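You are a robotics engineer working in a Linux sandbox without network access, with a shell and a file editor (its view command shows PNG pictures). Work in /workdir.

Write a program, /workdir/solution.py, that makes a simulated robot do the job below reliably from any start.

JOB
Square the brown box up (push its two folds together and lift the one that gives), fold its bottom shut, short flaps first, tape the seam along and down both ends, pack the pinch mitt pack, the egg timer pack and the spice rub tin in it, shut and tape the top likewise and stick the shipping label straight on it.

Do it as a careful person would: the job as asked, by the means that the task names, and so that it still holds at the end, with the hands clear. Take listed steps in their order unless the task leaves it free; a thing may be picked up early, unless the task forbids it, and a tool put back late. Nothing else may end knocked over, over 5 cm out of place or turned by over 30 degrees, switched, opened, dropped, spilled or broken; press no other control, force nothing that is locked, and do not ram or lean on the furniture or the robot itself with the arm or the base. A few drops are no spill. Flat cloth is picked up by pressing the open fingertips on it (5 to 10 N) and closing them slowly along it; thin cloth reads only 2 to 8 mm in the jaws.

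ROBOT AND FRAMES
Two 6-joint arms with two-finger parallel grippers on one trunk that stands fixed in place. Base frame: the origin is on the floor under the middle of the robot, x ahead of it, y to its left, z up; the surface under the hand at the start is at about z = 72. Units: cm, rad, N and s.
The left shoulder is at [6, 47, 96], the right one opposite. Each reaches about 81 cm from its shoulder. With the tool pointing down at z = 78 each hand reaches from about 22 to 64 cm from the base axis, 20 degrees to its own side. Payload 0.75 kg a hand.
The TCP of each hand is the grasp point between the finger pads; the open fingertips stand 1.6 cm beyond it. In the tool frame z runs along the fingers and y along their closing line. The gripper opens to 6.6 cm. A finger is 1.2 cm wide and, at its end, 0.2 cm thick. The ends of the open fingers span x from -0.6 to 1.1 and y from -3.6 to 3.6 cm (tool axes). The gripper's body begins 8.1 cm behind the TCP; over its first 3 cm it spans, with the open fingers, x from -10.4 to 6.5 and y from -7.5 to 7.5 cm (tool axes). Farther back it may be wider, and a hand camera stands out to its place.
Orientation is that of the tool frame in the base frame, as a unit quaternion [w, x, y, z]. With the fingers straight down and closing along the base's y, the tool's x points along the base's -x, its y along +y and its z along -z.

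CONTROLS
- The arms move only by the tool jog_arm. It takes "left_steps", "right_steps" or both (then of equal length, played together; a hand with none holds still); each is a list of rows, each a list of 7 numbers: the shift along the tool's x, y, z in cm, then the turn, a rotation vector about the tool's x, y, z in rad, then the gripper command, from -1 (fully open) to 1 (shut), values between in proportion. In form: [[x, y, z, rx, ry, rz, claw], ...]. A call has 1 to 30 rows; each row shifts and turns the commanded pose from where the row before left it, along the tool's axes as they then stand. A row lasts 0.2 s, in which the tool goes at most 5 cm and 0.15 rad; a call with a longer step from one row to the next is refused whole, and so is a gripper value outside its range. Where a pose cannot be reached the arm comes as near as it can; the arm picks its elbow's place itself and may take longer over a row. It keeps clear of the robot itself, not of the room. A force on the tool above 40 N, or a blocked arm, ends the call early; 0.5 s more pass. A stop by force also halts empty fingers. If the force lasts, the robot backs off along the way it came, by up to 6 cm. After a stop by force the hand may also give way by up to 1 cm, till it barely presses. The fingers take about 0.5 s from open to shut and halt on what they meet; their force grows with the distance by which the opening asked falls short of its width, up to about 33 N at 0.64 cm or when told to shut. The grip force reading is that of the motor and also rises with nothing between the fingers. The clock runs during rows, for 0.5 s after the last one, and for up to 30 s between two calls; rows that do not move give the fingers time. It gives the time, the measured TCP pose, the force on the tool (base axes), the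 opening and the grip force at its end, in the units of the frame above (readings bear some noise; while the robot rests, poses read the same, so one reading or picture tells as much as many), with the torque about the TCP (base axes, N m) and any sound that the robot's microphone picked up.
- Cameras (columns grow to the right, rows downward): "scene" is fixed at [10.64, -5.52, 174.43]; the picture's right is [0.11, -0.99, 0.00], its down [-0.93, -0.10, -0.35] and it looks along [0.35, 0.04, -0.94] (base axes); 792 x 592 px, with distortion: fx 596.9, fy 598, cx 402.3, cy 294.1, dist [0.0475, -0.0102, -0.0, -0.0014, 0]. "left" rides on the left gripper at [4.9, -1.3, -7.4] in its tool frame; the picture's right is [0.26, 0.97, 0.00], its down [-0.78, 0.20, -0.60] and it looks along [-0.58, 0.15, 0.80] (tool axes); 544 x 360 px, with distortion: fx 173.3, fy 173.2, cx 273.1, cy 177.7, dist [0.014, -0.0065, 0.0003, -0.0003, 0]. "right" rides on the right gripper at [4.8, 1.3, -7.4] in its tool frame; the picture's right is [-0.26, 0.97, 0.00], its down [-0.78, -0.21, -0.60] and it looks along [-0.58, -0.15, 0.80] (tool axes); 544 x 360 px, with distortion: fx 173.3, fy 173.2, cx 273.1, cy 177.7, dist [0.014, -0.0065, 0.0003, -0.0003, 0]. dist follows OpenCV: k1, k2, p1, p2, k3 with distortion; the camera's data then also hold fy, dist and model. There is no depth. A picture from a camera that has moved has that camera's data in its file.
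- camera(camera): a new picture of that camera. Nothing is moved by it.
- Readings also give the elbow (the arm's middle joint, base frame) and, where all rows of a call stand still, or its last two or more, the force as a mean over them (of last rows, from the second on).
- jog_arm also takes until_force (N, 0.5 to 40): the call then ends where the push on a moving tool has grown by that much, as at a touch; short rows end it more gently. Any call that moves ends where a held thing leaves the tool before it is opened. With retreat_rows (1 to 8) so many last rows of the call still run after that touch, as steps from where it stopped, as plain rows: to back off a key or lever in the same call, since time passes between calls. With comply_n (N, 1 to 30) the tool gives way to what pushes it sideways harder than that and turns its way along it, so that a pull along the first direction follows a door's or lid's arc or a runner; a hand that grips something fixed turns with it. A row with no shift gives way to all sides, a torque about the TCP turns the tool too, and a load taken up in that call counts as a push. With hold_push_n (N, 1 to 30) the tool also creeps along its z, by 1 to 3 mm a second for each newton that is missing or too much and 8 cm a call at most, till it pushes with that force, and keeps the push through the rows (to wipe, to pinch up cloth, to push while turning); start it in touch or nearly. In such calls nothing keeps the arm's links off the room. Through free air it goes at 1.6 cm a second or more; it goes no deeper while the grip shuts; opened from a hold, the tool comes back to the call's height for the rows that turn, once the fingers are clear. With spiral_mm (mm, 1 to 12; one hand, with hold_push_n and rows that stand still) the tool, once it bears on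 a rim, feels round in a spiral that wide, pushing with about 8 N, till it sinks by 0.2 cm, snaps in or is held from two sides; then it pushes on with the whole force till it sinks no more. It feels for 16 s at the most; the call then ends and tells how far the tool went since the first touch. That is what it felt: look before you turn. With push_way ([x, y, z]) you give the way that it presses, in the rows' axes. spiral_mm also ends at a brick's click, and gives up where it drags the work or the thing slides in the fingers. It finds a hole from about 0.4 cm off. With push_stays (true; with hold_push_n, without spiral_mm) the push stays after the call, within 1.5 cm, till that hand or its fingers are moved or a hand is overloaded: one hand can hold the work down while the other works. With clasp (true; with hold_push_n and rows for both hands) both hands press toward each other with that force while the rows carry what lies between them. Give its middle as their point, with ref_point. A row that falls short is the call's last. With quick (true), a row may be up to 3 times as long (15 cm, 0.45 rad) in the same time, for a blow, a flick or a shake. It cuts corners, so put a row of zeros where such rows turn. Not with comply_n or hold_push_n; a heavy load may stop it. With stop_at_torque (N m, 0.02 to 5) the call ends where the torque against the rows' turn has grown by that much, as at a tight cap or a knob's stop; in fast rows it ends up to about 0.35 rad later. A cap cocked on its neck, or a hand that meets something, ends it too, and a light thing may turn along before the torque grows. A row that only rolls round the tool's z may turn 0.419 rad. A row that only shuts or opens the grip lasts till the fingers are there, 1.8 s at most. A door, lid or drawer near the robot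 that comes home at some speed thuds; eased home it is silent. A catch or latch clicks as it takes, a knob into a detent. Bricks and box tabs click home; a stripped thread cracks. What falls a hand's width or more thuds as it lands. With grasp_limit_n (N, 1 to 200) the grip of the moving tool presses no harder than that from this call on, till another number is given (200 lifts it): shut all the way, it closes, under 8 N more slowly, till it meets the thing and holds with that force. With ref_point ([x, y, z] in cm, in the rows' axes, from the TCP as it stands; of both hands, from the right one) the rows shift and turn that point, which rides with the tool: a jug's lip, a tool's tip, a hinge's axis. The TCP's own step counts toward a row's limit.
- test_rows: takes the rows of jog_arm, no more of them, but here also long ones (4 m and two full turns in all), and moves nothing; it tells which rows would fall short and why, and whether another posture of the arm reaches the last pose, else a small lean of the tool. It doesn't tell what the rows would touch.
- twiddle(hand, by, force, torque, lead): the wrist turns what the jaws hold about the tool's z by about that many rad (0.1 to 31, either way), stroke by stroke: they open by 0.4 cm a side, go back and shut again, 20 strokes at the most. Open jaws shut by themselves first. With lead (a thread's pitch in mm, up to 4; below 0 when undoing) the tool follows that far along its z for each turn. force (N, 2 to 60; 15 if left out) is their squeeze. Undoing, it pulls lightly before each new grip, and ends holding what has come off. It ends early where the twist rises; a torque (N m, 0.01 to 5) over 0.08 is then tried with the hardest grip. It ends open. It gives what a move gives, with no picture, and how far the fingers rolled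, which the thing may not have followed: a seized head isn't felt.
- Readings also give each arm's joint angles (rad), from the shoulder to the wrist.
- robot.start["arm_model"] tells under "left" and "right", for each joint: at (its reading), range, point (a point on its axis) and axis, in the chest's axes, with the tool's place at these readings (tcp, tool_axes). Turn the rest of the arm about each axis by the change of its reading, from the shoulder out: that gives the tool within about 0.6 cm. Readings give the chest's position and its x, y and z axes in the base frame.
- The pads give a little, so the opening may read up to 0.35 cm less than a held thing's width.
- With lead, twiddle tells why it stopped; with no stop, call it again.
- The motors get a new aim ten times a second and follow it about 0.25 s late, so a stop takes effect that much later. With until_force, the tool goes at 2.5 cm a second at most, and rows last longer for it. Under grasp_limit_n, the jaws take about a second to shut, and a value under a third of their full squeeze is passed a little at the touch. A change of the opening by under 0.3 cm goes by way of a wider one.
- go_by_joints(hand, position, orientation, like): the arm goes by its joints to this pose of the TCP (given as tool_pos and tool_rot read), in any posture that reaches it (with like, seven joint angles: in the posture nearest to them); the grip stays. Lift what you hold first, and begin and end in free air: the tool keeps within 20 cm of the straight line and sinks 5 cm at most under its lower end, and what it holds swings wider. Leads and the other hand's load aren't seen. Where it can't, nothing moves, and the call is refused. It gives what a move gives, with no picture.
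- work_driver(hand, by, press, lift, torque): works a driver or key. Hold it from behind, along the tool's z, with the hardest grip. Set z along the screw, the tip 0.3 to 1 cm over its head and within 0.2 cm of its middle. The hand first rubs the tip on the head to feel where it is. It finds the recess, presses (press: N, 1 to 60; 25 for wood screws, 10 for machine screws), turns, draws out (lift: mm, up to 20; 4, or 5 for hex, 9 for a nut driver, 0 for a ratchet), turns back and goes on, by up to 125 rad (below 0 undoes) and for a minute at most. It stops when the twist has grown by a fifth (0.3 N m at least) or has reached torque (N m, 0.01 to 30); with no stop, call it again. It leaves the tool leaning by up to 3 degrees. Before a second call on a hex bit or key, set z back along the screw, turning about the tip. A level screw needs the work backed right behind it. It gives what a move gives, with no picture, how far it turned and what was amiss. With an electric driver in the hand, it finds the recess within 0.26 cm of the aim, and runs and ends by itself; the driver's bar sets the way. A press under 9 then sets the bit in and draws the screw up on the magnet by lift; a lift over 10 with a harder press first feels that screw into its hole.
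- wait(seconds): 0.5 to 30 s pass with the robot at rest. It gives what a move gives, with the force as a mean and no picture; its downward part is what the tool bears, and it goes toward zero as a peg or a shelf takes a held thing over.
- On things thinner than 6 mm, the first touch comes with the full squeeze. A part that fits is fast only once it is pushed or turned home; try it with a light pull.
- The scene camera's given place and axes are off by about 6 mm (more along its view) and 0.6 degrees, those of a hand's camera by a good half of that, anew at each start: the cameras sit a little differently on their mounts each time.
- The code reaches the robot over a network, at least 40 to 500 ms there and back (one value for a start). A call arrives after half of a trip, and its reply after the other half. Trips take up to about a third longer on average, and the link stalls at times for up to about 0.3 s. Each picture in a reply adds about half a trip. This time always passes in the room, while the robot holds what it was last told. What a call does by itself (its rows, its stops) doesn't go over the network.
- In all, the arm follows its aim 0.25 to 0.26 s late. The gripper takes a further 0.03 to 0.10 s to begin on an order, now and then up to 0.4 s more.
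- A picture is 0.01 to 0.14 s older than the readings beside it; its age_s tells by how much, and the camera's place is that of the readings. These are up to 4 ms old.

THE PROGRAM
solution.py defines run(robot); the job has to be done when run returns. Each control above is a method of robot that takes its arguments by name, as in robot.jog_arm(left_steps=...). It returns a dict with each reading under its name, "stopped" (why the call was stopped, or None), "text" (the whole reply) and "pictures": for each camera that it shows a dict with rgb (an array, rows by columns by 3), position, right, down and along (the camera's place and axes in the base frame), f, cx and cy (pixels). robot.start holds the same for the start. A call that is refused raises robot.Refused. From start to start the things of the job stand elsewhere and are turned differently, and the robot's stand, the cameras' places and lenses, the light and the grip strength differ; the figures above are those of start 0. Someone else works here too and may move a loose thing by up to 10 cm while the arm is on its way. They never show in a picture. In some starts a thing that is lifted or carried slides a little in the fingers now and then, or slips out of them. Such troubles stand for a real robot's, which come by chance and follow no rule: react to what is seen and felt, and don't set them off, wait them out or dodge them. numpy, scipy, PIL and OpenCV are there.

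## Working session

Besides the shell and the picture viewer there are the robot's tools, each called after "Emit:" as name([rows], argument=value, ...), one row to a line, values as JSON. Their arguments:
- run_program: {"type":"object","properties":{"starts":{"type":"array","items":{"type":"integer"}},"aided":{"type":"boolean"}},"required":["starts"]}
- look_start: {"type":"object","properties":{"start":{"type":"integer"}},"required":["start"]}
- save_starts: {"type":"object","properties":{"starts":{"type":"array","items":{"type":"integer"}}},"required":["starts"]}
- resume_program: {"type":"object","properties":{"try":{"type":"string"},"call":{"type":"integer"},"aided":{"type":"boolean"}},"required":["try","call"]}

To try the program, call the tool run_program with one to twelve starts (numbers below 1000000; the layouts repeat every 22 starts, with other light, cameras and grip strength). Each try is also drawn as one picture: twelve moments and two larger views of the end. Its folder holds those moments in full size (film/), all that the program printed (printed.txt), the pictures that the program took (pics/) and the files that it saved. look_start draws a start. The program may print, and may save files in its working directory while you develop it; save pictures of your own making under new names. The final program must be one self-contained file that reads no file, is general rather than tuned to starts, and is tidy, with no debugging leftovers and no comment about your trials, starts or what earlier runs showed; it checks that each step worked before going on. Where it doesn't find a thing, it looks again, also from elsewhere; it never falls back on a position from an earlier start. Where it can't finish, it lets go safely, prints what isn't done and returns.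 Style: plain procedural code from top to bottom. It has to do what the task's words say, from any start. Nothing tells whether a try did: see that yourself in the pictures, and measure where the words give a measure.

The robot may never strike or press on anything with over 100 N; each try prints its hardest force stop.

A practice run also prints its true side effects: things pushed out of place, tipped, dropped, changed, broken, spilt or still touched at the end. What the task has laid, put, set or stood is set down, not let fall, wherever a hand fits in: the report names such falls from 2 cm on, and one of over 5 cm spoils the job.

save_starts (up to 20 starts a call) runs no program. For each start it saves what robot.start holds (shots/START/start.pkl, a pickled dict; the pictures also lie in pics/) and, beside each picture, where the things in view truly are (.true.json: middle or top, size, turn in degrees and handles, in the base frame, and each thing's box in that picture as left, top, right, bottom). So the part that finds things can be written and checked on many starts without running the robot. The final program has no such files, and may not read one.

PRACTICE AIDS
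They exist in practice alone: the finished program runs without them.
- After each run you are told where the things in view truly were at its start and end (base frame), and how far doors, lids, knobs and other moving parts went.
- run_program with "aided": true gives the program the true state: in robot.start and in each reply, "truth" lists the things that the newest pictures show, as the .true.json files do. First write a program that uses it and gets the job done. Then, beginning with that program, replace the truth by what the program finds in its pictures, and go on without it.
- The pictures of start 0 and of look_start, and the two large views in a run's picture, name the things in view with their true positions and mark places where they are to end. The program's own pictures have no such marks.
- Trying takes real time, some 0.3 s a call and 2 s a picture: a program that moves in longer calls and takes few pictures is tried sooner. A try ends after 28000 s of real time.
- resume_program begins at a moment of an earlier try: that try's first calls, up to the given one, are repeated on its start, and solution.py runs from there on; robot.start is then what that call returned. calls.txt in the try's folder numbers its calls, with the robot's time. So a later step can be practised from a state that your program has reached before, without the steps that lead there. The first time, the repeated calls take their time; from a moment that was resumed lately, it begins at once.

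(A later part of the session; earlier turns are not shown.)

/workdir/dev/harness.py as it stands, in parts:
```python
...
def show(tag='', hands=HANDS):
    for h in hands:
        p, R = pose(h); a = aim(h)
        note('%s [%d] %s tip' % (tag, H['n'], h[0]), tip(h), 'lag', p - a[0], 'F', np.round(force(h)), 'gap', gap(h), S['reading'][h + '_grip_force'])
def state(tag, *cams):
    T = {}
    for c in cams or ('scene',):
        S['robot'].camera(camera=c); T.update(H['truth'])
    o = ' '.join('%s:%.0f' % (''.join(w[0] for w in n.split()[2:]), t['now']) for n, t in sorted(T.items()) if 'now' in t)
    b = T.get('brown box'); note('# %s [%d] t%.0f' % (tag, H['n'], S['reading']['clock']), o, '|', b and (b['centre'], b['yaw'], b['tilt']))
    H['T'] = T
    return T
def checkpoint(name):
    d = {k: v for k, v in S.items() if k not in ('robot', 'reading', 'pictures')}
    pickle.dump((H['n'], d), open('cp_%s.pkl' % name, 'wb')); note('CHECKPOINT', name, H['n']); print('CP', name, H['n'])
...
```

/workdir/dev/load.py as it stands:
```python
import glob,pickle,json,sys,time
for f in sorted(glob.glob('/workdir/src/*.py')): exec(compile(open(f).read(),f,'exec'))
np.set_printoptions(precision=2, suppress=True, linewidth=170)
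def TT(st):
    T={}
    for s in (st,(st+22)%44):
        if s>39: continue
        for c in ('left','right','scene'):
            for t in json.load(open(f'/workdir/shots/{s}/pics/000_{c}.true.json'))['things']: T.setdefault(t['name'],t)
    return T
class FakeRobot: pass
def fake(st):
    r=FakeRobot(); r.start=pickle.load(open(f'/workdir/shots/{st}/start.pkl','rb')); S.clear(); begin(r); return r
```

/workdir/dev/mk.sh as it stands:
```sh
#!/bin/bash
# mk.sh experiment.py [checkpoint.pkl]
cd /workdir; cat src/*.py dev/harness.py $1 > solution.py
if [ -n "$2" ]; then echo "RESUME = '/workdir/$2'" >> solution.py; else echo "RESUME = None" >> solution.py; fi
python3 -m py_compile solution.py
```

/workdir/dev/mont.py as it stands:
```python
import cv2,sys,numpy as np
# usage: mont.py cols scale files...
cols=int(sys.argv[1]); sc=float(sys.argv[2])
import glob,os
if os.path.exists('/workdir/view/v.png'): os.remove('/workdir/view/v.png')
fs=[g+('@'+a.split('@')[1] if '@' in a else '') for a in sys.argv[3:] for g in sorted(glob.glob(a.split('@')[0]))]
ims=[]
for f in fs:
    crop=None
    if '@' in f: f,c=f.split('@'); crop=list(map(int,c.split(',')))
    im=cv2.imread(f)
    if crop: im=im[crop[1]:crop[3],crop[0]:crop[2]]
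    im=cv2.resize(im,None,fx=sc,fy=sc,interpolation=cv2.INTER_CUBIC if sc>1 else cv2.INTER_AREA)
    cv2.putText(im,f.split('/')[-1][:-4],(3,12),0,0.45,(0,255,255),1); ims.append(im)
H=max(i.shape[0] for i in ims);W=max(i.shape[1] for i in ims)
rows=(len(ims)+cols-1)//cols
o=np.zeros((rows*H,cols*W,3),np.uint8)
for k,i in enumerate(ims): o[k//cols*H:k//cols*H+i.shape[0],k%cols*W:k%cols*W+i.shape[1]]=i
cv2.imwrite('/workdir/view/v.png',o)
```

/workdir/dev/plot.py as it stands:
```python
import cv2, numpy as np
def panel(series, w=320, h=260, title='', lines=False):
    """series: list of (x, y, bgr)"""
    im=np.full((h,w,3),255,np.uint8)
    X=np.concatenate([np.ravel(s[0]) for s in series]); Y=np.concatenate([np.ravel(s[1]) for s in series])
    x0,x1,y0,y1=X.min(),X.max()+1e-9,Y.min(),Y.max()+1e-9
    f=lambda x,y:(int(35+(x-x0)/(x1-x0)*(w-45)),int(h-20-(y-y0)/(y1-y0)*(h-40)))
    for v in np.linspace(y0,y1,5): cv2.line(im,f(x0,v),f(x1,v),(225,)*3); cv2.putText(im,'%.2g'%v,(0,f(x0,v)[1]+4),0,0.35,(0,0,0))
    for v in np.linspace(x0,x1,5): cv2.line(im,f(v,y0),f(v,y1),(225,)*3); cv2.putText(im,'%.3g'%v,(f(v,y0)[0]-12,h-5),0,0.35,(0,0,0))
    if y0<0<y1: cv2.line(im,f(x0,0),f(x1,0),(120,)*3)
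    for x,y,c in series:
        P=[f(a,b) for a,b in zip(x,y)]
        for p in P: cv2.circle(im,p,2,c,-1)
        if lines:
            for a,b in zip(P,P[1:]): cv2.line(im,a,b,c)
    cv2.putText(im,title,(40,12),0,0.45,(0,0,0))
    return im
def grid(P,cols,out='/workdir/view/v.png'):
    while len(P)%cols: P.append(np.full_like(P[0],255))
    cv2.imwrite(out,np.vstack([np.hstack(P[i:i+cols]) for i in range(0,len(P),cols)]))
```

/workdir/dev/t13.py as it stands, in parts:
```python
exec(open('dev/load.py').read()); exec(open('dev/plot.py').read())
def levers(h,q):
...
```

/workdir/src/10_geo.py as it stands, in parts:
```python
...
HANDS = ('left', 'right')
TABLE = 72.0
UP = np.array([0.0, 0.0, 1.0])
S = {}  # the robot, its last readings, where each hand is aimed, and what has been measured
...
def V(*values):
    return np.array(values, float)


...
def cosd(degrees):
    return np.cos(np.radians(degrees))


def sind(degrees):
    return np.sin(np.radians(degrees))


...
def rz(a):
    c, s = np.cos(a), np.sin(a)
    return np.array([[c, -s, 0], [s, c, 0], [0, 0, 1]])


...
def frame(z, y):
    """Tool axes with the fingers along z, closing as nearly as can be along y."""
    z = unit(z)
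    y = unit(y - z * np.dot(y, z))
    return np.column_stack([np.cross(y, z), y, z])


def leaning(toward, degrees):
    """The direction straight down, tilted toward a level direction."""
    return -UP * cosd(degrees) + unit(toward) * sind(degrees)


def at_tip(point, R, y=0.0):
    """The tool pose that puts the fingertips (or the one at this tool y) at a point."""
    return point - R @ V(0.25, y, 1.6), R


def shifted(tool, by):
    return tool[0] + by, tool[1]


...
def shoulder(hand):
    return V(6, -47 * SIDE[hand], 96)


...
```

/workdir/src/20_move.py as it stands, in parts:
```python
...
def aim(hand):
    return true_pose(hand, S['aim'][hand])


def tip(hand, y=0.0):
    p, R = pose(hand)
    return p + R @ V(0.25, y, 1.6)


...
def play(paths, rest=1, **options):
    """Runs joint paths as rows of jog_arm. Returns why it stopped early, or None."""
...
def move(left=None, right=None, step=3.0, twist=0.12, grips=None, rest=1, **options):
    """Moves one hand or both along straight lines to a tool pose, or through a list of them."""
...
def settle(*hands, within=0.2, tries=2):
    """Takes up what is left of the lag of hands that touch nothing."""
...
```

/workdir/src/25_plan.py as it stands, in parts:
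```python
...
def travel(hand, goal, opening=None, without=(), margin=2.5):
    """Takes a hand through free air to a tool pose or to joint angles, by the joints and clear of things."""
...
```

Emit:
resume_program(try="010_start3", call=26, aided=true)

```text
start 3: the program ran to its end; ended at 105 s after 27 calls; force stops 0; side effects: none; picture: runs/012_start3/film.png
truly, at the start (base frame, cm): brown box middle [39.9, -10.8, 72.2], turned -73.0 degrees; pinch mitt pack middle [47.4, 15.0, 74.4], turned 37.0 degrees; brown box inside top [35.6, -12.2, 80.3], turned -73.0 degrees; egg timer pack middle [41.5, 21.8, 74.2], turned 41.0 degrees; spice rub tin middle [35.5, 28.8, 74.4], turned 41.0 degrees; shipping label middle [66.6, 18.4, 79.5], turned -83.0 degrees; brown box left bottom flap middle [30.3, -9.6, 72.8], turned to 0.0 degrees (shut 90.0, open 0.0); prize tray middle [41.5, 21.8, 72.4], turned 41.0 degrees; brown box left wall middle [38.7, -7.0, 72.8], turned to 2.0 degrees (shut 90.0, open 0.0); brown box front bottom flap middle [31.2, -13.6, 72.2], turned to 0.0 degrees (shut 90.0, open 0.0); brown box left top flap middle [47.0, -4.4, 72.8], turned to 0.0 degrees (shut 90.0, open 0.0); brown box front top flap middle [48.6, -8.1, 72.2], turned to 0.0 degrees (shut 90.0, open 0.0); brown box back bottom flap middle [35.9, -28.8, 73.1], turned to 0.0 degrees (shut 90.0, open 0.0); brown box back wall middle [44.7, -26.1, 73.1], turned to 178.0 degrees (shut 90.0, open 0.0); brown box back top flap middle [53.4, -23.4, 73.1], turned to 0.0 degrees (shut 90.0, open 0.0); brown box right bottom flap middle [37.5, -32.5, 72.5], turned to -0.0 degrees (shut 90.0, open 0.0)
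truly, at the end (base frame, cm): brown box middle [40.5, -10.7, 72.2], turned -72.0 degrees; pinch mitt pack middle [47.4, 15.0, 74.4], turned 37.0 degrees; brown box inside top [36.3, -12.1, 80.3], turned -72.0 degrees; egg timer pack middle [41.5, 21.8, 74.2], turned 41.0 degrees; spice rub tin middle [35.5, 28.8, 74.4], turned 41.0 degrees; shipping label middle [66.6, 18.4, 79.5], turned -83.0 degrees; brown box left wall middle [39.2, -6.7, 74.2], turned to 11.5 degrees (shut 90.0, open 0.0); brown box left top flap middle [47.6, -4.0, 74.2], turned to 0.0 degrees (shut 90.0, open 0.0); brown box left bottom flap middle [30.9, -9.4, 74.2], turned to 0.0 degrees (shut 90.0, open 0.0); brown box front top flap middle [49.2, -7.9, 72.2], turned to 0.0 degrees (shut 90.0, open 0.0); brown box front bottom flap middle [31.8, -13.5, 72.2], turned to 0.0 degrees (shut 90.0, open 0.0); prize tray middle [41.5, 21.8, 72.4], turned 41.0 degrees; red tape gun middle [42.4, -49.1, 74.9], turned -6.0 degrees; brown box right wall middle [46.6, -29.7, 73.8], turned to 11.5 degrees (shut 90.0, open 0.0); brown box back wall middle [45.3, -25.6, 75.8], turned to 168.5 degrees (shut 90.0, open 0.0); brown box right top flap middle [54.9, -27.0, 73.8], turned to -0.1 degrees (shut 90.0, open 0.0)
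truly, parts that move: brown box left bottom flap turns from 90 (shut) to 0 (open) degrees: 0 at the start, 0 to 0 on the way, 0 at the end; brown box left wall turns from 90 (shut) to 0 (open) degrees: 2 at the start, 2 to 53.9 on the way, 11.5 at the end; brown box front bottom flap turns from 90 (shut) to 0 (open) degrees: 0 at the start, 0 to 0 on the way, 0 at the end; brown box left top flap turns from 90 (shut) to 0 (open) degrees: 0 at the start, 0 to 0 on the way, 0 at the end; brown box front top flap turns from 90 (shut) to 0 (open) degrees: 0 at the start, 0 to 0 on the way, 0 at the end; brown box back bottom flap turns from 90 (shut) to 0 (open) degrees: 0 at the start, 0 to 0 on the way, 0 at the end; brown box back wall turns from 90 (shut) to 0 (open) degrees: 178 at the start, 126.1 to 178 on the way, 168.5 at the end; brown box back top flap turns from 90 (shut) to 0 (open) degrees: 0 at the start, 0 to 0 on the way, 0 at the end
```

```bash
cd /workdir && cut -c1-170 $(ls -d runs/* | tail -1)/log.txt
```

```text
up [28] l tip [35.61  2.3  78.26] lag [-0.3  -0.06  0.26] F [-7. 11.  4.] gap 3.0 0.0
up [28] r tip [ 48.55 -39.13  77.87] lag [-0.19 -0.45 -0.13] F [-10.  -0.   3.] gap 3.0 0.1
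low [31] l tip [36.07  2.41 73.51] lag [0.15 0.05 0.01] F [ 10. -12.  -8.] gap 3.0 0.0
low [31] r tip [ 48.68 -38.58  73.47] lag [-0.05  0.1  -0.03] F [ 5.  1. -8.] gap 3.0 0.1
touch [32] l tip [35.89  2.46 72.05] lag [-0.02  0.1   0.15] F [-8. 12.  9.] gap 2.98 0.0
touch [32] r tip [ 48.82 -38.14  72.16] lag [0.08 0.54 0.26] F [-11.   1.   9.] gap 2.94 0.1
hover [33] l tip [36.09  2.36 72.38] lag [ 0.18 -0.    0.03] F [ 4. -6. -8.] gap 2.99 0.1
hover [33] r tip [ 48.85 -38.37  72.45] lag [ 0.12  0.3  -0.01] F [ 6.  1. -8.] gap 2.99 0.0
near [34] l tip [36.36  1.86 72.27] lag [ 0.24  0.17 -0.07] F [-8. 11.  4.] gap 2.99 0.1
near [34] r tip [ 48.63 -38.01  72.44] lag [ 0.1  -0.01 -0.02] F [13.  1. -8.] gap 2.99 0.0
# near [35] t71 bbf:0 btf:0 bw:178 fbf:0 ftf:0 lbf:0 ltf:0 lw:2 rbf:-0 rw:2 | None
push [36] l tip [36.53  1.48 72.16] lag [ 0.24  0.35 -0.19] F [-9. 12.  6.] gap 3.02 0.1
push [36] r tip [ 48.52 -37.57  72.57] lag [ 0.23 -0.33  0.11] F [13. -1. -6.] gap 2.99 0.1
# push [39] t73 bbf:0 btf:0 bw:178 fbf:0 ftf:0 lbf:0 ltf:0 lw:2 rbf:-0 rtf:-0 rw:2 | ([39.9, -10.7, 72.2], -73.0, 0)
arc15 [40] l tip [36.56  1.46 72.15] lag [ 0.26  0.34 -0.2 ] F [-8. 13.  5.] gap 3.02 0.1
arc15 [40] r tip [ 48.36 -37.36  76.5 ] lag [ 0.34 -1.    0.06] F [14. -1. -8.] gap 2.99 0.0
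# arc15 [41] t77 btf:0 bw:178 ftf:0 lbf:0 ltf:0 lw:2 rbf:-0 rtf:-0 rw:2 | ([39.8, -10.7, 73.3], -73.0, 5)
arc40 [42] l tip [36.52  1.56 72.12] lag [ 0.23  0.42 -0.22] F [-6. 11.  6.] gap 3.02 0.0
arc40 [42] r tip [ 48.08 -36.15  82.77] lag [ 0.97 -2.74  0.35] F [ 2. -9. -6.] gap 2.99 0.0
# arc40 [43] t80 btf:0 bw:178 fbf:0 ftf:0 lbf:0 ltf:0 lw:2 rbf:-0 rtf:-0 rw:2 | ([39.7, -10.4, 75.2], -73.0, 15)
arc70 [44] l tip [36.67  1.64 72.07] lag [ 0.38  0.51 -0.28] F [-5.  9.  5.] gap 3.02 0.0
arc70 [44] r tip [ 46.64 -30.41  87.3 ] lag [ 1.5  -3.32  0.25] F [  9. -10.  -4.] gap 2.99 0.1
# arc70 [45] t84 bbf:0 btf:0 bw:126 ftf:0 lbf:0 ltf:0 lw:54 rbf:-0 rtf:-0 rw:54 | ([40.1, -10.8, 73.0], -73.0, 4)
   call 46 ['stopped in row 7 (right hand): the arm was blocked (hand on something outside); the commanded pose is now the measured one']
arc95 [46] l tip [36.96  1.96 72.04] lag [ 0.67  0.81 -0.31] F [-5.  6.  2.] gap 3.02 0.2
arc95 [46] r tip [ 47.28 -30.31  88.  ] lag [0. 0. 0.] F [7. 1. 2.] gap 2.99 0.0
# arc95 [47] t87 btf:0 bw:130 fbf:-0 ftf:0 lbf:0 ltf:0 lw:50 rbf:-0 rtf:-0 rw:50 | ([40.4, -10.4, 73.4], -72.0, 6)
# back5 [49] t90 bbf:0 bw:168 fbf:0 ftf:0 lbf:0 ltf:0 lw:12 rbf:-0 rtf:-0 rw:12 | ([40.5, -10.7, 72.2], -72.0, 0)
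# back [51] t93 bw:168 fbf:0 ftf:0 lbf:0 ltf:0 lw:12 rtf:-0 rw:12 | ([40.5, -10.7, 72.2], -72.0, 0)
# wait [53] t93 bw:168 fbf:0 ftf:0 lbf:0 ltf:0 lw:12 rtf:-0 rw:12 | ([40.5, -10.7, 72.2], -72.0, 0)
```

```bash
cd /workdir && R=runs/012_start3; python3 dev/mont.py 2 0.9 $R/041_scene.png $R/043_scene.png $R/045_scene.png $R/047_scene.png
```

```text
(no output)
```

View /workdir/view/v.png

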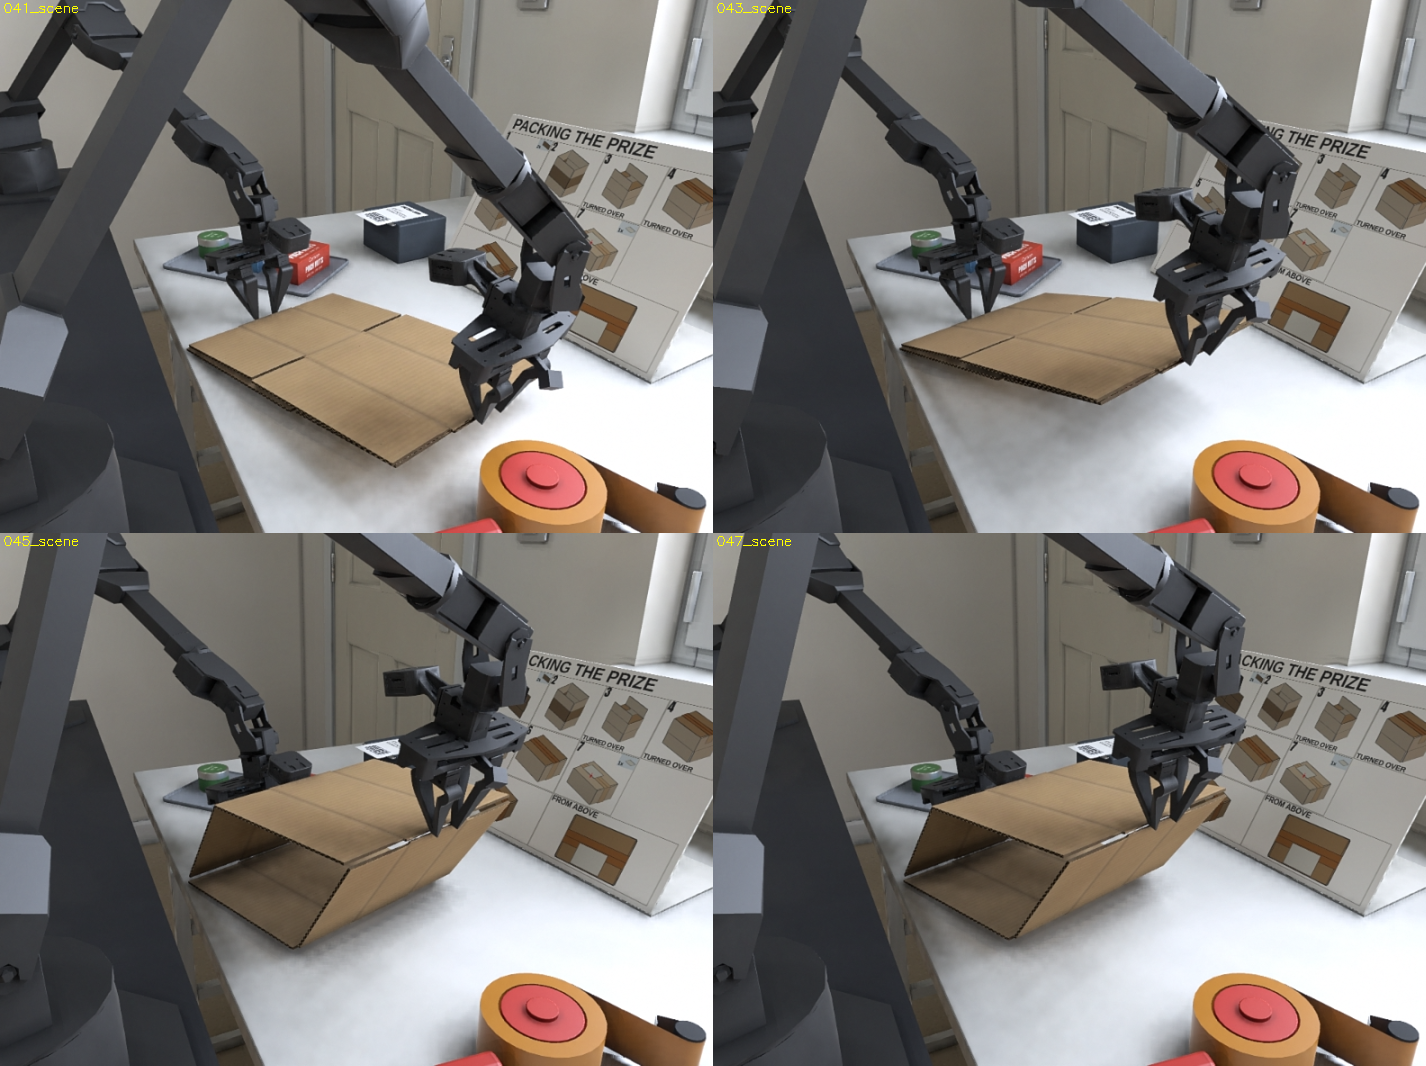

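```bash
cd /workdir
cat > dev/e6.py <<'EOF'
def square_try(o, ex):
    ey = np.cross(UP, ex)
    RL, RR = frame(leaning(ex, 50), np.cross(UP, ex)), frame(leaning(-ex, 15), np.cross(UP, -ex))
    L0 = o - ex * 13.5; R0 = o + ex * 29.5
    travel('right', at_tip(R0 + UP * 6, RR), 3.0); travel('left', at_tip(L0 + UP * 6, RL), 3.0); show('up')
    move(left=at_tip(L0 + UP * 1.5, RL), right=at_tip(R0 + UP * 1.5, RR), step=1.5); settle(*HANDS); show('low')
    move(left=at_tip(L0 + UP * 0.1, RL), right=at_tip(R0 - UP * 0.1, RR), step=0.4, rest=2); show('touch')
    zl, zr = [UP * (tip(h)[2] - TABLE + 0.25) for h in HANDS]
    move(left=at_tip(L0 + zl, RL), right=at_tip(R0 + zr, RR), step=0.4, rest=2); show('hover')
    move(left=at_tip(o - ex * 12.2 + zl, RL), right=at_tip(o + ex * 28.0 + zr, RR), step=0.5); show('push'); state('push', 'scene', 'left', 'right')
    hinge = o + ex * 12 + UP * 0.4
    for a0, a1 in ((0, 15), (15, 25), (25, 40), (40, 70), (70, 85), (85, 100)):
        move(right=[at_tip(hinge + 15.4 * (ex * cosd(a) + UP * sind(a)), RR) for a in np.arange(a0 + 5, a1 + 1, 5)], step=0.7); show('arc%d' % a1)
        state('arc%d' % a1)
    checkpoint('open')
    move(right=shifted(aim('right'), ex * 3), step=1); state('back3')
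    move(right=shifted(aim('right'), ex * 3), step=1); state('back6')
    move(right=shifted(aim('right'), ex * 8 + UP * 6), step=1); state('back')
    S['robot'].wait(seconds=10); state('wait')
def experiment():
    square_try(V(*S['flat'][:2], TABLE), rz(S['flat'][2])[:, 0])
EOF
dev/mk.sh dev/e6.py runs/010_start3/cp_survey.pkl; cat > dev/L <<'EOF'
#!/bin/bash
cd /workdir; R=$(ls -d runs/* | tail -1); echo $R; cut -c1-${1:-170} $R/log.txt
EOF
chmod +x dev/L
```

```text
(no output)
```

Emit:
resume_program(try="010_start3", call=26, aided=true)

```text
start 3: the program ran to its end; ended at 113 s after 30 calls; force stops 0; side effects: none; picture: runs/013_start3/film.png
truly, at the start (base frame, cm): brown box middle [39.9, -10.8, 72.2], turned -73.0 degrees; pinch mitt pack middle [47.4, 15.0, 74.4], turned 37.0 degrees; brown box inside top [35.6, -12.2, 80.3], turned -73.0 degrees; egg timer pack middle [41.5, 21.8, 74.2], turned 41.0 degrees; spice rub tin middle [35.5, 28.8, 74.4], turned 41.0 degrees; shipping label middle [66.6, 18.4, 79.5], turned -83.0 degrees; brown box left bottom flap middle [30.3, -9.6, 72.8], turned to 0.0 degrees (shut 90.0, open 0.0); prize tray middle [41.5, 21.8, 72.4], turned 41.0 degrees; brown box left wall middle [38.7, -7.0, 72.8], turned to 2.0 degrees (shut 90.0, open 0.0); brown box front bottom flap middle [31.2, -13.6, 72.2], turned to 0.0 degrees (shut 90.0, open 0.0); brown box left top flap middle [47.0, -4.4, 72.8], turned to 0.0 degrees (shut 90.0, open 0.0); brown box front top flap middle [48.6, -8.1, 72.2], turned to 0.0 degrees (shut 90.0, open 0.0); brown box back bottom flap middle [35.9, -28.8, 73.1], turned to 0.0 degrees (shut 90.0, open 0.0); brown box back wall middle [44.7, -26.1, 73.1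], turned to 178.0 degrees (shut 90.0, open 0.0); brown box back top flap middle [53.4, -23.4, 73.1], turned to 0.0 degrees (shut 90.0, open 0.0); brown box right bottom flap middle [37.5, -32.5, 72.5], turned to -0.0 degrees (shut 90.0, open 0.0)
truly, at the end (base frame, cm): brown box middle [40.2, -10.6, 72.2], turned -72.0 degrees; pinch mitt pack middle [47.4, 15.0, 74.4], turned 37.0 degrees; brown box inside top [35.9, -11.9, 80.4], turned -72.0 degrees; egg timer pack middle [41.5, 21.8, 74.2], turned 41.0 degrees; spice rub tin middle [35.5, 28.8, 74.4], turned 41.0 degrees; shipping label middle [66.6, 18.4, 79.5], turned -83.0 degrees; brown box left wall middle [39.0, -6.8, 72.8], turned to 2.0 degrees (shut 90.0, open 0.0); brown box left top flap middle [47.3, -4.1, 72.8], turned to 0.2 degrees (shut 90.0, open 0.0); brown box left bottom flap middle [30.6, -9.4, 72.8], turned to 0.2 degrees (shut 90.0, open 0.0); brown box front top flap middle [48.9, -7.8, 72.2], turned to -0.0 degrees (shut 90.0, open 0.0); brown box front bottom flap middle [31.5, -13.4, 72.2], turned to -0.0 degrees (shut 90.0, open 0.0); prize tray middle [41.5, 21.8, 72.4], turned 41.0 degrees; brown box right wall middle [46.3, -29.7, 72.5], turned to 2.0 degrees (shut 90.0, open 0.0); brown box back wall middle [45.0, -25.8, 73.1], turned to 178.0 degrees (shut 90.0, open 0.0); brown box right bottom flap middle [37.9, -32.3, 72.5], turned to -0.0 degrees (shut 90.0, open 0.0); brown box right top flap middle [54.6, -27.0, 72.5], turned to -0.0 degrees (shut 90.0, open 0.0)
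truly, parts that move: brown box left bottom flap turns from 90 (shut) to 0 (open) degrees: 0 at the start, 0 to 0.2 on the way, 0.2 at the end; brown box left wall turns from 90 (shut) to 0 (open) degrees: 2 at the start, 2 to 2 on the way, 2 at the end; brown box front bottom flap turns from 90 (shut) to 0 (open) degrees: 0 at the start, 0 to 0 on the way, -0 at the end; brown box left top flap turns from 90 (shut) to 0 (open) degrees: 0 at the start, 0 to 0.2 on the way, 0.2 at the end; brown box front top flap turns from 90 (shut) to 0 (open) degrees: 0 at the start, 0 to 0 on the way, -0 at the end; brown box back bottom flap turns from 90 (shut) to 0 (open) degrees: 0 at the start, 0 to 0.4 on the way, 0.4 at the end; brown box back wall turns from 90 (shut) to 0 (open) degrees: 178 at the start, 178 to 178 on the way, 178 at the end; brown box back top flap turns from 90 (shut) to 0 (open) degrees: 0 at the start, 0 to 0.4 on the way, 0.4 at the end
CP open 48
```

```bash
/workdir/dev/L
```

```text
runs/013_start3
up [28] l tip [35.64  2.43 78.1 ] lag [-0.27  0.06  0.11] F [ 2. -1.  5.] gap 3.0 0.0
up [28] r tip [ 48.63 -39.07  77.82] lag [-0.11 -0.39 -0.18] F [-11.   0.   2.] gap 3.0 0.1
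low [30] l tip [36.03  2.47 73.48] lag [ 0.12  0.11 -0.02] F [-6.  5.  6.] gap 3.0 0.2
low [30] r tip [ 48.8  -38.56  73.38] lag [ 0.06  0.12 -0.12] F [-5. -1.  3.] gap 3.0 0.1
touch [31] l tip [36.21  2.54 72.47] lag [0.3  0.19 0.37] F [-9. 12. 16.] gap 2.95 0.0
touch [31] r tip [ 48.85 -38.08  72.15] lag [0.11 0.6  0.25] F [-12.  -1.  10.] gap 2.95 0.1
hover [32] l tip [36.18  2.64 72.57] lag [ 0.26  0.28 -0.16] F [  6.  -6. -12.] gap 3.0 0.2
hover [32] r tip [ 49.03 -38.27  72.48] lag [0.29 0.42 0.08] F [ 9.  1. -9.] gap 2.99 0.1
push [33] l tip [36.68  1.35 72.6 ] lag [ 0.38  0.23 -0.12] F [-8. 10.  8.] gap 3.0 0.0
push [33] r tip [ 48.42 -37.31  72.31] lag [ 0.12 -0.05 -0.09] F [12. -1. -8.] gap 2.99 0.1
# push [36] t71 bbf:0 btf:0 bw:178 fbf:0 ftf:0 lbf:0 ltf:0 lw:2 rbf:-0 rtf:-0 rw:2 | ([39.8, -10.5, 72.2], -73.0, 0)
arc15 [37] l tip [36.73  1.33 72.59] lag [ 0.43  0.21 -0.13] F [-7.  9.  8.] gap 3.01 0.3
arc15 [37] r tip [ 48.32 -37.19  76.29] lag [ 0.36 -1.   -0.1 ] F [12. -2. -8.] gap 2.99 0.0
# arc15 [38] t75 btf:0 bw:178 ftf:0 lbf:0 ltf:0 lw:2 rbf:-0 rtf:-0 rw:2 | ([39.8, -10.5, 73.4], -73.0, 6)
arc25 [39] l tip [36.73  1.32 72.58] lag [ 0.44  0.2  -0.14] F [-5. 10.  8.] gap 3.02 1.0
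arc25 [39] r tip [ 48.12 -36.92  78.81] lag [ 0.43 -1.6  -0.1 ] F [ 6. -5. -7.] gap 2.99 0.1
# arc25 [40] t77 btf:0 bw:178 ftf:0 lbf:0 ltf:0 lw:2 rbf:-0 rtf:-0 rw:2 | ([39.7, -10.5, 74.1], -73.0, 9)
arc40 [41] l tip [36.78  1.35 72.56] lag [ 0.48  0.23 -0.16] F [-6. 10.  9.] gap 3.03 1.1
arc40 [41] r tip [ 48.19 -36.05  82.51] lag [ 1.12 -2.78  0.21] F [  4. -11.  -6.] gap 2.99 0.0
# arc40 [42] t80 bbf:0 btf:0 bw:178 ftf:0 lbf:0 ltf:0 lw:2 rbf:-0 rtf:-0 rw:2 | ([39.8, -10.2, 75.3], -73.0, 15)
   call 43 ['stopped in row 12 (right hand): the arm was blocked (hand on something outside); the commanded pose is now the measured one']
arc70 [43] l tip [36.87  1.49 72.56] lag [ 0.58  0.36 -0.16] F [-1.  2.  0.] gap 2.97 0.0
arc70 [43] r tip [ 48.4  -34.45  87.15] lag [0. 0. 0.] F [6. 3. 2.] gap 2.99 0.1
# arc70 [44] t83 bbf:0 btf:0 bw:178 ftf:0 lbf:0 ltf:0 lw:2 rbf:-0 rtf:-0 rw:2 | ([39.9, -9.8, 76.6], -72.0, 22)
   call 45 ['stopped in row 13 (right hand): the arm was blocked (hand on something outside); the commanded pose is now the measured one']
arc85 [45] l tip [36.93  1.61 72.52] lag [ 0.64  0.48 -0.19] F [-1.  2. -0.] gap 2.97 0.0
arc85 [45] r tip [ 48.07 -34.39  87.33] lag [0. 0. 0.] F [5. 0. 1.] gap 2.99 0.1
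# arc85 [46] t87 btf:0 bw:178 fbf:0 ftf:0 lbf:0 ltf:0 lw:2 rbf:-0 rtf:-0 rw:2 | ([40.0, -10.0, 75.6], -72.0, 17)
arc100 [47] l tip [36.92  1.62 72.5 ] lag [ 0.63  0.49 -0.21] F [-2.  0.  0.] gap 2.97 0.1
arc100 [47] r tip [ 42.57 -19.51  87.23] lag [-0.13 -0.08 -0.34] F [-11.  -7.   0.] gap 2.99 0.0
# arc100 [48] t93 bbf:0 btf:0 bw:178 fbf:-0 ftf:-0 lbf:0 ltf:0 lw:2 rw:2 | ([40.2, -10.6, 72.2], -72.0, 0)
CHECKPOINT open 48
# back3 [50] t95 bbf:0 btf:0 bw:178 fbf:-0 ftf:-0 lbf:0 ltf:0 lw:2 rbf:-0 rw:2 | ([40.2, -10.6, 72.2], -72.0, 0)
# back6 [52] t97 bbf:0 btf:0 bw:178 fbf:-0 ftf:-0 lbf:0 ltf:0 lw:2 rbf:-0 rw:2 | ([40.2, -10.6, 72.2], -72.0, 0)
# back [54] t101 bbf:0 bw:178 fbf:-0 ftf:-0 lbf:0 ltf:0 lw:2 rbf:-0 rw:2 | ([40.2, -10.6, 72.2], -72.0, 0)
# wait [56] t101 bw:178 fbf:-0 ftf:-0 lbf:0 ltf:0 lw:2 rbf:-0 rtf:-0 rw:2 | ([40.2, -10.6, 72.2], -72.0, 0)
```

```bash
cd /workdir && cat > dev/e6.py <<'EOF'
def square_try(o, ex):
    ey = np.cross(UP, ex)
    RL, RR = frame(leaning(ex, 40), -ex), frame(leaning(-ex, 27), -ex)
    L0 = o - ex * 13.5; R0 = o + ex * 29.5
    travel('right', at_tip(R0 + UP * 6, RR), 0.0); travel('left', at_tip(L0 + UP * 6, RL), 0.0); show('up')
    move(left=at_tip(L0 + UP * 1.5, RL), right=at_tip(R0 + UP * 1.5, RR), step=1.5); settle(*HANDS); show('low')
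    move(left=at_tip(L0 - UP * 0.2, RL), right=at_tip(R0 - UP * 0.2, RR), step=0.4, rest=2); show('touch')
    zl, zr = [UP * (tip(h)[2] - TABLE + d) for h, d in zip(HANDS, (0.2, 0.75))]
    move(left=at_tip(L0 + zl, RL), right=at_tip(R0 + zr, RR), step=0.4, rest=2); show('hover')
    move(left=at_tip(o - ex * 12.2 + zl, RL), right=at_tip(o + ex * 28.0 + zr, RR), step=0.5); show('push'); state('push', 'scene', 'left', 'right')
    for d in (1, 2, 3):
        move(right=at_tip(o + ex * (28.0 - d) + zr + UP * d * 0.5, RR), step=0.3); show('push%d' % d); state('push')
    hinge = o + ex * 12 + UP * 0.4
    move(right=at_tip(hinge + 14.5 * (ex * cosd(20) + UP * sind(20)), RR), step=0.5); show('20'); state('20')
    for a0, a1 in ((20, 40), (40, 70), (70, 85), (85, 100)):
        move(right=[at_tip(hinge + 15.4 * (ex * cosd(a) + UP * sind(a)), RR) for a in np.arange(a0 + 5, a1 + 1, 5)], step=0.7); show('arc%d' % a1)
        state('arc%d' % a1)
    checkpoint('open')
    move(right=shifted(aim('right'), ex * 3), step=1); state('back3')
    move(right=shifted(aim('right'), ex * 3), step=1); state('back6')
    move(right=shifted(aim('right'), ex * 8 + UP * 6), step=1); state('back')
    S['robot'].wait(seconds=10); state('wait')
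def experiment():
    square_try(V(*S['flat'][:2], TABLE), rz(S['flat'][2])[:, 0])
EOF
dev/mk.sh dev/e6.py runs/010_start3/cp_survey.pkl
```

```text
(no output)
```

Emit:
resume_program(try="010_start3", call=26, aided=true)

```text
start 3: the program ran to its end; ended at 114 s after 33 calls; force stops 0; side effects: none; picture: runs/014_start3/film.png
truly, at the start (base frame, cm): brown box middle [39.9, -10.8, 72.2], turned -73.0 degrees; pinch mitt pack middle [47.4, 15.0, 74.4], turned 37.0 degrees; brown box inside top [35.6, -12.2, 80.3], turned -73.0 degrees; egg timer pack middle [41.5, 21.8, 74.2], turned 41.0 degrees; spice rub tin middle [35.5, 28.8, 74.4], turned 41.0 degrees; shipping label middle [66.6, 18.4, 79.5], turned -83.0 degrees; brown box left bottom flap middle [30.3, -9.6, 72.8], turned to 0.0 degrees (shut 90.0, open 0.0); prize tray middle [41.5, 21.8, 72.4], turned 41.0 degrees; brown box left wall middle [38.7, -7.0, 72.8], turned to 2.0 degrees (shut 90.0, open 0.0); brown box front bottom flap middle [31.2, -13.6, 72.2], turned to 0.0 degrees (shut 90.0, open 0.0); brown box left top flap middle [47.0, -4.4, 72.8], turned to 0.0 degrees (shut 90.0, open 0.0); brown box front top flap middle [48.6, -8.1, 72.2], turned to 0.0 degrees (shut 90.0, open 0.0); brown box back bottom flap middle [35.9, -28.8, 73.1], turned to 0.0 degrees (shut 90.0, open 0.0); brown box back wall middle [44.7, -26.1, 73.1], turned to 178.0 degrees (shut 90.0, open 0.0); brown box back top flap middle [53.4, -23.4, 73.1], turned to 0.0 degrees (shut 90.0, open 0.0); brown box right bottom flap middle [37.5, -32.5, 72.5], turned to -0.0 degrees (shut 90.0, open 0.0)
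truly, at the end (base frame, cm): brown box middle [39.9, -10.8, 72.2], turned -73.0 degrees; pinch mitt pack middle [47.4, 15.0, 74.4], turned 37.0 degrees; brown box inside top [35.6, -12.2, 80.3], turned -73.0 degrees; egg timer pack middle [41.5, 21.8, 74.2], turned 41.0 degrees; spice rub tin middle [35.5, 28.8, 74.4], turned 41.0 degrees; shipping label middle [66.6, 18.4, 79.5], turned -83.0 degrees; brown box left wall middle [38.7, -7.0, 72.8], turned to 2.0 degrees (shut 90.0, open 0.0); brown box left top flap middle [47.0, -4.4, 72.8], turned to 0.0 degrees (shut 90.0, open 0.0); brown box left bottom flap middle [30.3, -9.6, 72.8], turned to 0.0 degrees (shut 90.0, open 0.0); brown box front top flap middle [48.6, -8.1, 72.2], turned to 0.0 degrees (shut 90.0, open 0.0); brown box front bottom flap middle [31.2, -13.6, 72.2], turned to 0.0 degrees (shut 90.0, open 0.0); prize tray middle [41.5, 21.8, 72.4], turned 41.0 degrees; brown box right wall middle [45.9, -29.9, 72.5], turned to 2.0 degrees (shut 90.0, open 0.0); brown box back wall middle [44.7, -26.1, 73.1], turned to 178.0 degrees (shut 90.0, open 0.0); brown box right top flap middle [54.2, -27.3, 72.5], turned to -0.0 degrees (shut 90.0, open 0.0); brown box right bottom flap middle [37.5, -32.5, 72.5], turned to -0.0 degrees (shut 90.0, open 0.0)
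truly, parts that move: brown box left bottom flap turns from 90 (shut) to 0 (open) degrees: 0 at the start, 0 to 0 on the way, 0 at the end; brown box left wall turns from 90 (shut) to 0 (open) degrees: 2 at the start, 2 to 2 on the way, 2 at the end; brown box front bottom flap turns from 90 (shut) to 0 (open) degrees: 0 at the start, 0 to 0 on the way, 0 at the end; brown box left top flap turns from 90 (shut) to 0 (open) degrees: 0 at the start, 0 to 0 on the way, 0 at the end; brown box front top flap turns from 90 (shut) to 0 (open) degrees: 0 at the start, 0 to 0 on the way, 0 at the end; brown box back bottom flap turns from 90 (shut) to 0 (open) degrees: 0 at the start, 0 to 0 on the way, 0 at the end; brown box back wall turns from 90 (shut) to 0 (open) degrees: 178 at the start, 178 to 178 on the way, 178 at the end; brown box back top flap turns from 90 (shut) to 0 (open) degrees: 0 at the start, 0 to 0 on the way, 0 at the end
CP open 51
```

```bash
/workdir/dev/L
```

```text
runs/014_start3
up [28] l tip [35.8   2.52 78.01] lag [-0.11  0.14  0.02] F [-4.  8.  7.] gap 0.0 17.5
up [28] r tip [ 48.5  -38.99  77.8 ] lag [-0.23 -0.3  -0.2 ] F [-10.   0.   3.] gap 0.0 18.6
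low [29] l tip [35.88  2.41 73.37] lag [-0.03  0.04 -0.12] F [-4.  6.  7.] gap 0.0 17.5
low [29] r tip [ 48.62 -38.73  73.61] lag [-0.12 -0.05  0.11] F [-10.   0.   8.] gap 0.0 18.5
touch [30] l tip [35.86  2.26 71.9 ] lag [-0.05 -0.1   0.1 ] F [-7. 10. 14.] gap 0.0 17.6
touch [30] r tip [ 49.43 -38.17  72.85] lag [0.67 0.51 1.05] F [-9.  2. 21.] gap 0.0 18.4
hover [31] l tip [35.87  2.3  72.02] lag [-0.04 -0.06 -0.09] F [  5.  -7. -11.] gap 0.0 17.7
hover [31] r tip [ 48.49 -38.68  73.46] lag [-0.24  0.01 -0.14] F [11.  0. -9.] gap 0.0 19.1
push [32] l tip [36.51  1.33 71.92] lag [ 0.2   0.21 -0.17] F [-6.  8. 11.] gap 0.0 18.3
push [32] r tip [ 48.17 -37.28  73.35] lag [-0.1  -0.01 -0.25] F [13.  0. -8.] gap 0.0 19.0
# push [35] t72 bbf:0 btf:0 bw:178 fbf:0 ftf:0 lbf:0 ltf:0 lw:2 rbf:-0 rw:2 | ([39.9, -10.8, 72.2], -73.0, 0)
push1 [36] l tip [36.52  1.27 71.93] lag [ 0.21  0.14 -0.17] F [-2.  6.  7.] gap 0.0 17.9
push1 [36] r tip [ 47.87 -36.64  73.87] lag [-0.11 -0.33 -0.22] F [14.  0. -7.] gap 0.0 19.1
# push [37] t75 bbf:0 btf:0 bw:178 ftf:0 lbf:0 ltf:0 lw:2 rbf:-0 rw:2 | ([39.9, -10.8, 72.2], -73.0, 0)
push2 [38] l tip [36.53  1.25 71.93] lag [ 0.22  0.12 -0.17] F [-3.  5.  8.] gap 0.0 18.1
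push2 [38] r tip [ 47.46 -35.51  74.36] lag [-0.22 -0.15 -0.24] F [14. -1. -7.] gap 0.0 19.4
# push [39] t77 bbf:0 btf:0 bw:178 lbf:0 ltf:0 lw:2 rbf:-0 rtf:-0 rw:2 | ([39.9, -10.8, 72.2], -73.0, 0)
push3 [40] l tip [36.53  1.24 71.92] lag [ 0.22  0.11 -0.18] F [-3.  6.  7.] gap 0.0 17.5
push3 [40] r tip [ 47.25 -34.7   74.89] lag [-0.13 -0.3  -0.21] F [15.  1. -8.] gap 0.0 18.7
# push [41] t80 bbf:0 btf:0 bw:178 lbf:0 ltf:0 lw:2 rbf:-0 rtf:-0 rw:2 | ([39.9, -10.8, 72.2], -73.0, 0)
20 [42] l tip [36.53  1.22 71.92] lag [ 0.23  0.1  -0.18] F [-2.  5.  7.] gap 0.0 17.3
20 [42] r tip [ 47.4  -35.15  77.21] lag [-0.18 -0.16 -0.15] F [ 0.  1. -8.] gap 0.0 19.1
# 20 [43] t82 bbf:0 btf:0 bw:178 lbf:0 ltf:0 lw:2 rbf:-0 rtf:-0 rw:2 | ([39.9, -10.8, 72.2], -73.0, 0)
arc40 [44] l tip [36.54  1.21 71.92] lag [ 0.24  0.09 -0.18] F [-3.  5.  7.] gap 0.0 17.7
arc40 [44] r tip [ 46.91 -33.37  82.01] lag [-0.11 -0.12 -0.29] F [13.  1. -7.] gap 0.0 18.3
# arc40 [45] t85 bbf:0 btf:0 bw:178 ftf:0 lbf:0 ltf:0 lw:2 rbf:-0 rtf:-0 rw:2 | ([39.9, -10.8, 72.2], -73.0, 0)
arc70 [46] l tip [36.54  1.21 71.9 ] lag [ 0.24  0.09 -0.2 ] F [-3.  5.  8.] gap 0.0 17.6
arc70 [46] r tip [ 44.95 -27.08  86.7 ] lag [-0.13 -0.07 -0.17] F [ 9.  2. -5.] gap 0.0 19.0
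# arc70 [47] t89 bbf:0 btf:0 bw:178 fbf:0 ftf:0 lbf:0 ltf:0 lw:2 rtf:-0 rw:2 | ([39.9, -10.8, 72.2], -73.0, 0)
arc85 [48] l tip [36.54  1.21 71.9 ] lag [ 0.24  0.09 -0.2 ] F [-3.  5.  7.] gap 0.0 17.6
arc85 [48] r tip [ 43.7  -23.38  87.38] lag [-0.21 -0.11 -0.36] F [ 2.  0. -5.] gap 0.0 18.6
# arc85 [49] t92 bbf:0 btf:0 bw:178 fbf:0 ftf:0 lbf:0 ltf:0 lw:2 rbf:-0 rw:2 | ([39.9, -10.8, 72.2], -73.0, 0)
arc100 [50] l tip [36.54  1.21 71.9 ] lag [ 0.24  0.09 -0.2 ] F [-2.  4.  7.] gap 0.0 18.1
arc100 [50] r tip [ 42.54 -19.65  87.27] lag [-0.17 -0.21 -0.29] F [-10.  -6.   2.] gap 0.0 19.1
# arc100 [51] t94 bbf:0 btf:0 bw:178 fbf:0 ftf:0 lbf:0 ltf:0 lw:2 rw:2 | ([39.9, -10.8, 72.2], -73.0, 0)
CHECKPOINT open 51
# back3 [53] t97 bbf:0 btf:0 bw:178 fbf:0 ftf:0 lbf:0 ltf:0 lw:2 rtf:-0 rw:2 | ([39.9, -10.8, 72.2], -73.0, 0)
# back6 [55] t99 bbf:0 btf:0 bw:178 fbf:0 ftf:0 lbf:0 ltf:0 lw:2 rbf:-0 rw:2 | ([39.9, -10.8, 72.2], -73.0, 0)
# back [57] t102 bw:178 fbf:0 ftf:0 lbf:0 ltf:0 lw:2 rbf:-0 rtf:-0 rw:2 | ([39.9, -10.8, 72.2], -73.0, 0)
# wait [59] t102 bw:178 fbf:0 ftf:0 lbf:0 ltf:0 lw:2 rbf:-0 rtf:-0 rw:2 | ([39.9, -10.8, 72.2], -73.0, 0)
```

```bash
cd /workdir && R=runs/014_start3; python3 dev/mont.py 2 1 $R/033_scene.png $R/035_right.png
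```

```text
(no output)
```

View /workdir/view/v.png

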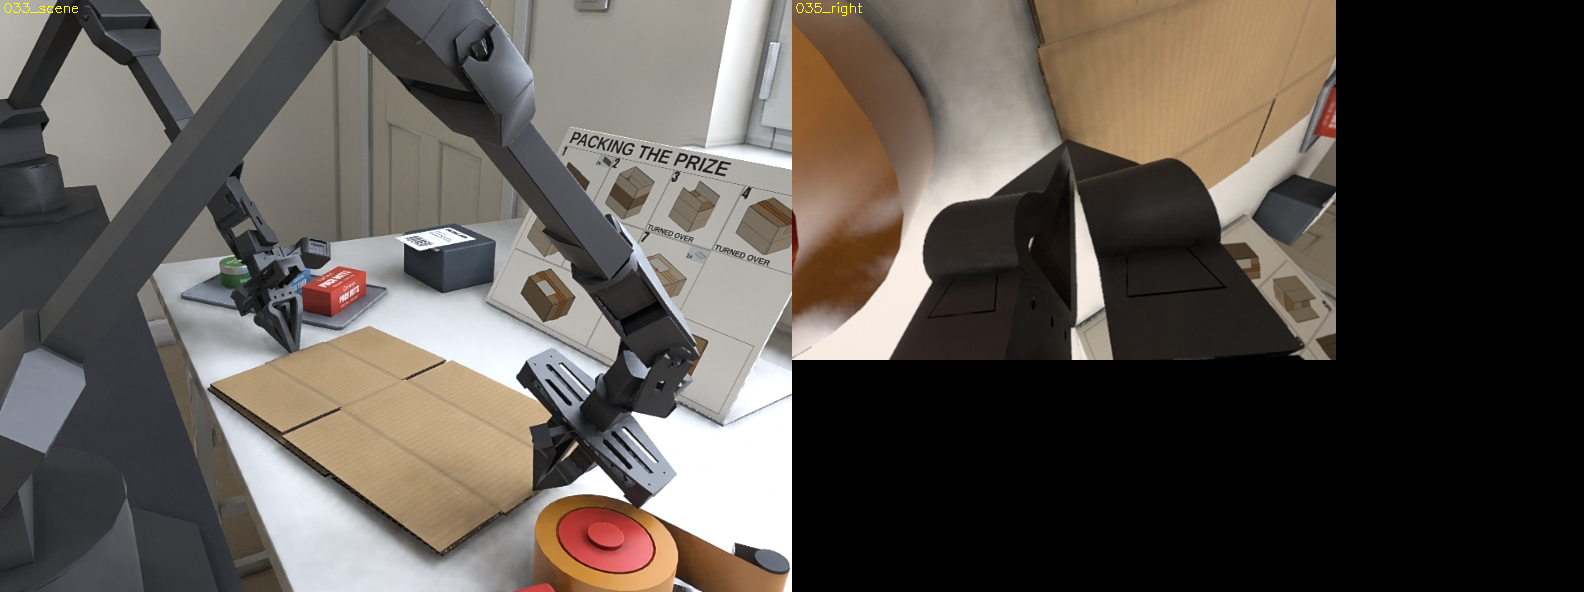

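```bash
cd /workdir && cat > dev/t14.py <<'EOF'
exec(open('dev/load.py').read())
P=[]
for st in range(22):
    T=TT(st); im=np.full((230,390,3),255,np.uint8)
    f=lambda p:(int((55-p[1])*3),int((85-p[0])*3))
    def rect(c,sx,sy,yaw,col,off=(0,0)):
        R=rz(np.radians(yaw))[:2,:2]; pts=[V(*c[:2])+R@(V(a*sx/2,b*sy/2)+off) for a,b in((1,1),(1,-1),(-1,-1),(-1,1))]
        cv2.polylines(im,[np.array([f(p) for p in pts])],True,col,1)
    for x in (20,40,60): cv2.line(im,f((x,55)),f((x,-75)),(225,)*3)
    for y in (-40,-20,0,20): cv2.line(im,f((10,y)),f((85,y)),(225,)*3 if y else (160,)*3)
    for h in HANDS: cv2.circle(im,f(shoulder(h)),int(60*3),(200,255,200))
    for n,t in T.items():
        if n=='brown box': rect(t['centre'],40,26.4,t['yaw'],(0,100,160),(8,0))
        elif 'size' in t and 'centre' in t: rect(t['centre'],*t['size'][:2],t['yaw'],{'red tape gun':(0,0,255),'prize tray':(100,100,100),'shipping label':(200,0,200)}.get(n,(200,100,0)))
    cv2.putText(im,str(st),(5,15),0,0.5,(0,0,0)); P.append(im)
exec(open('dev/plot.py').read()); grid(P,5)
print({n for st in range(22) for n in TT(st) if 'brown' not in n})
for st in range(22):
    T=TT(st)
    if 'red tape gun' in T: print(st,T['red tape gun'])
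EOF
python3 dev/t14.py | cut -c1-250 | head -8
```

```text
{'spice rub tin', 'egg timer pack', 'prize tray', 'box leaflet', 'shipping label', 'pinch mitt pack', 'label feeder', 'red tape gun'}
0 {'name': 'red tape gun', 'centre': [41.9, -45.5, 74.9], 'size': [30.7, 12.5, 5.8], 'yaw': -17.0, 'tilt': 0, 'foot_top_z': [72.0, 77.8], 'handles': [[32.5, -44.4, 74.9]]}
7 {'name': 'red tape gun', 'centre': [42.7, -43.7, 74.9], 'size': [30.7, 12.5, 5.8], 'yaw': 15.0, 'tilt': 0, 'foot_top_z': [72.0, 77.8], 'handles': [[34.2, -47.8, 74.9]], 'box': [-16, 64, 20, 150]}
```

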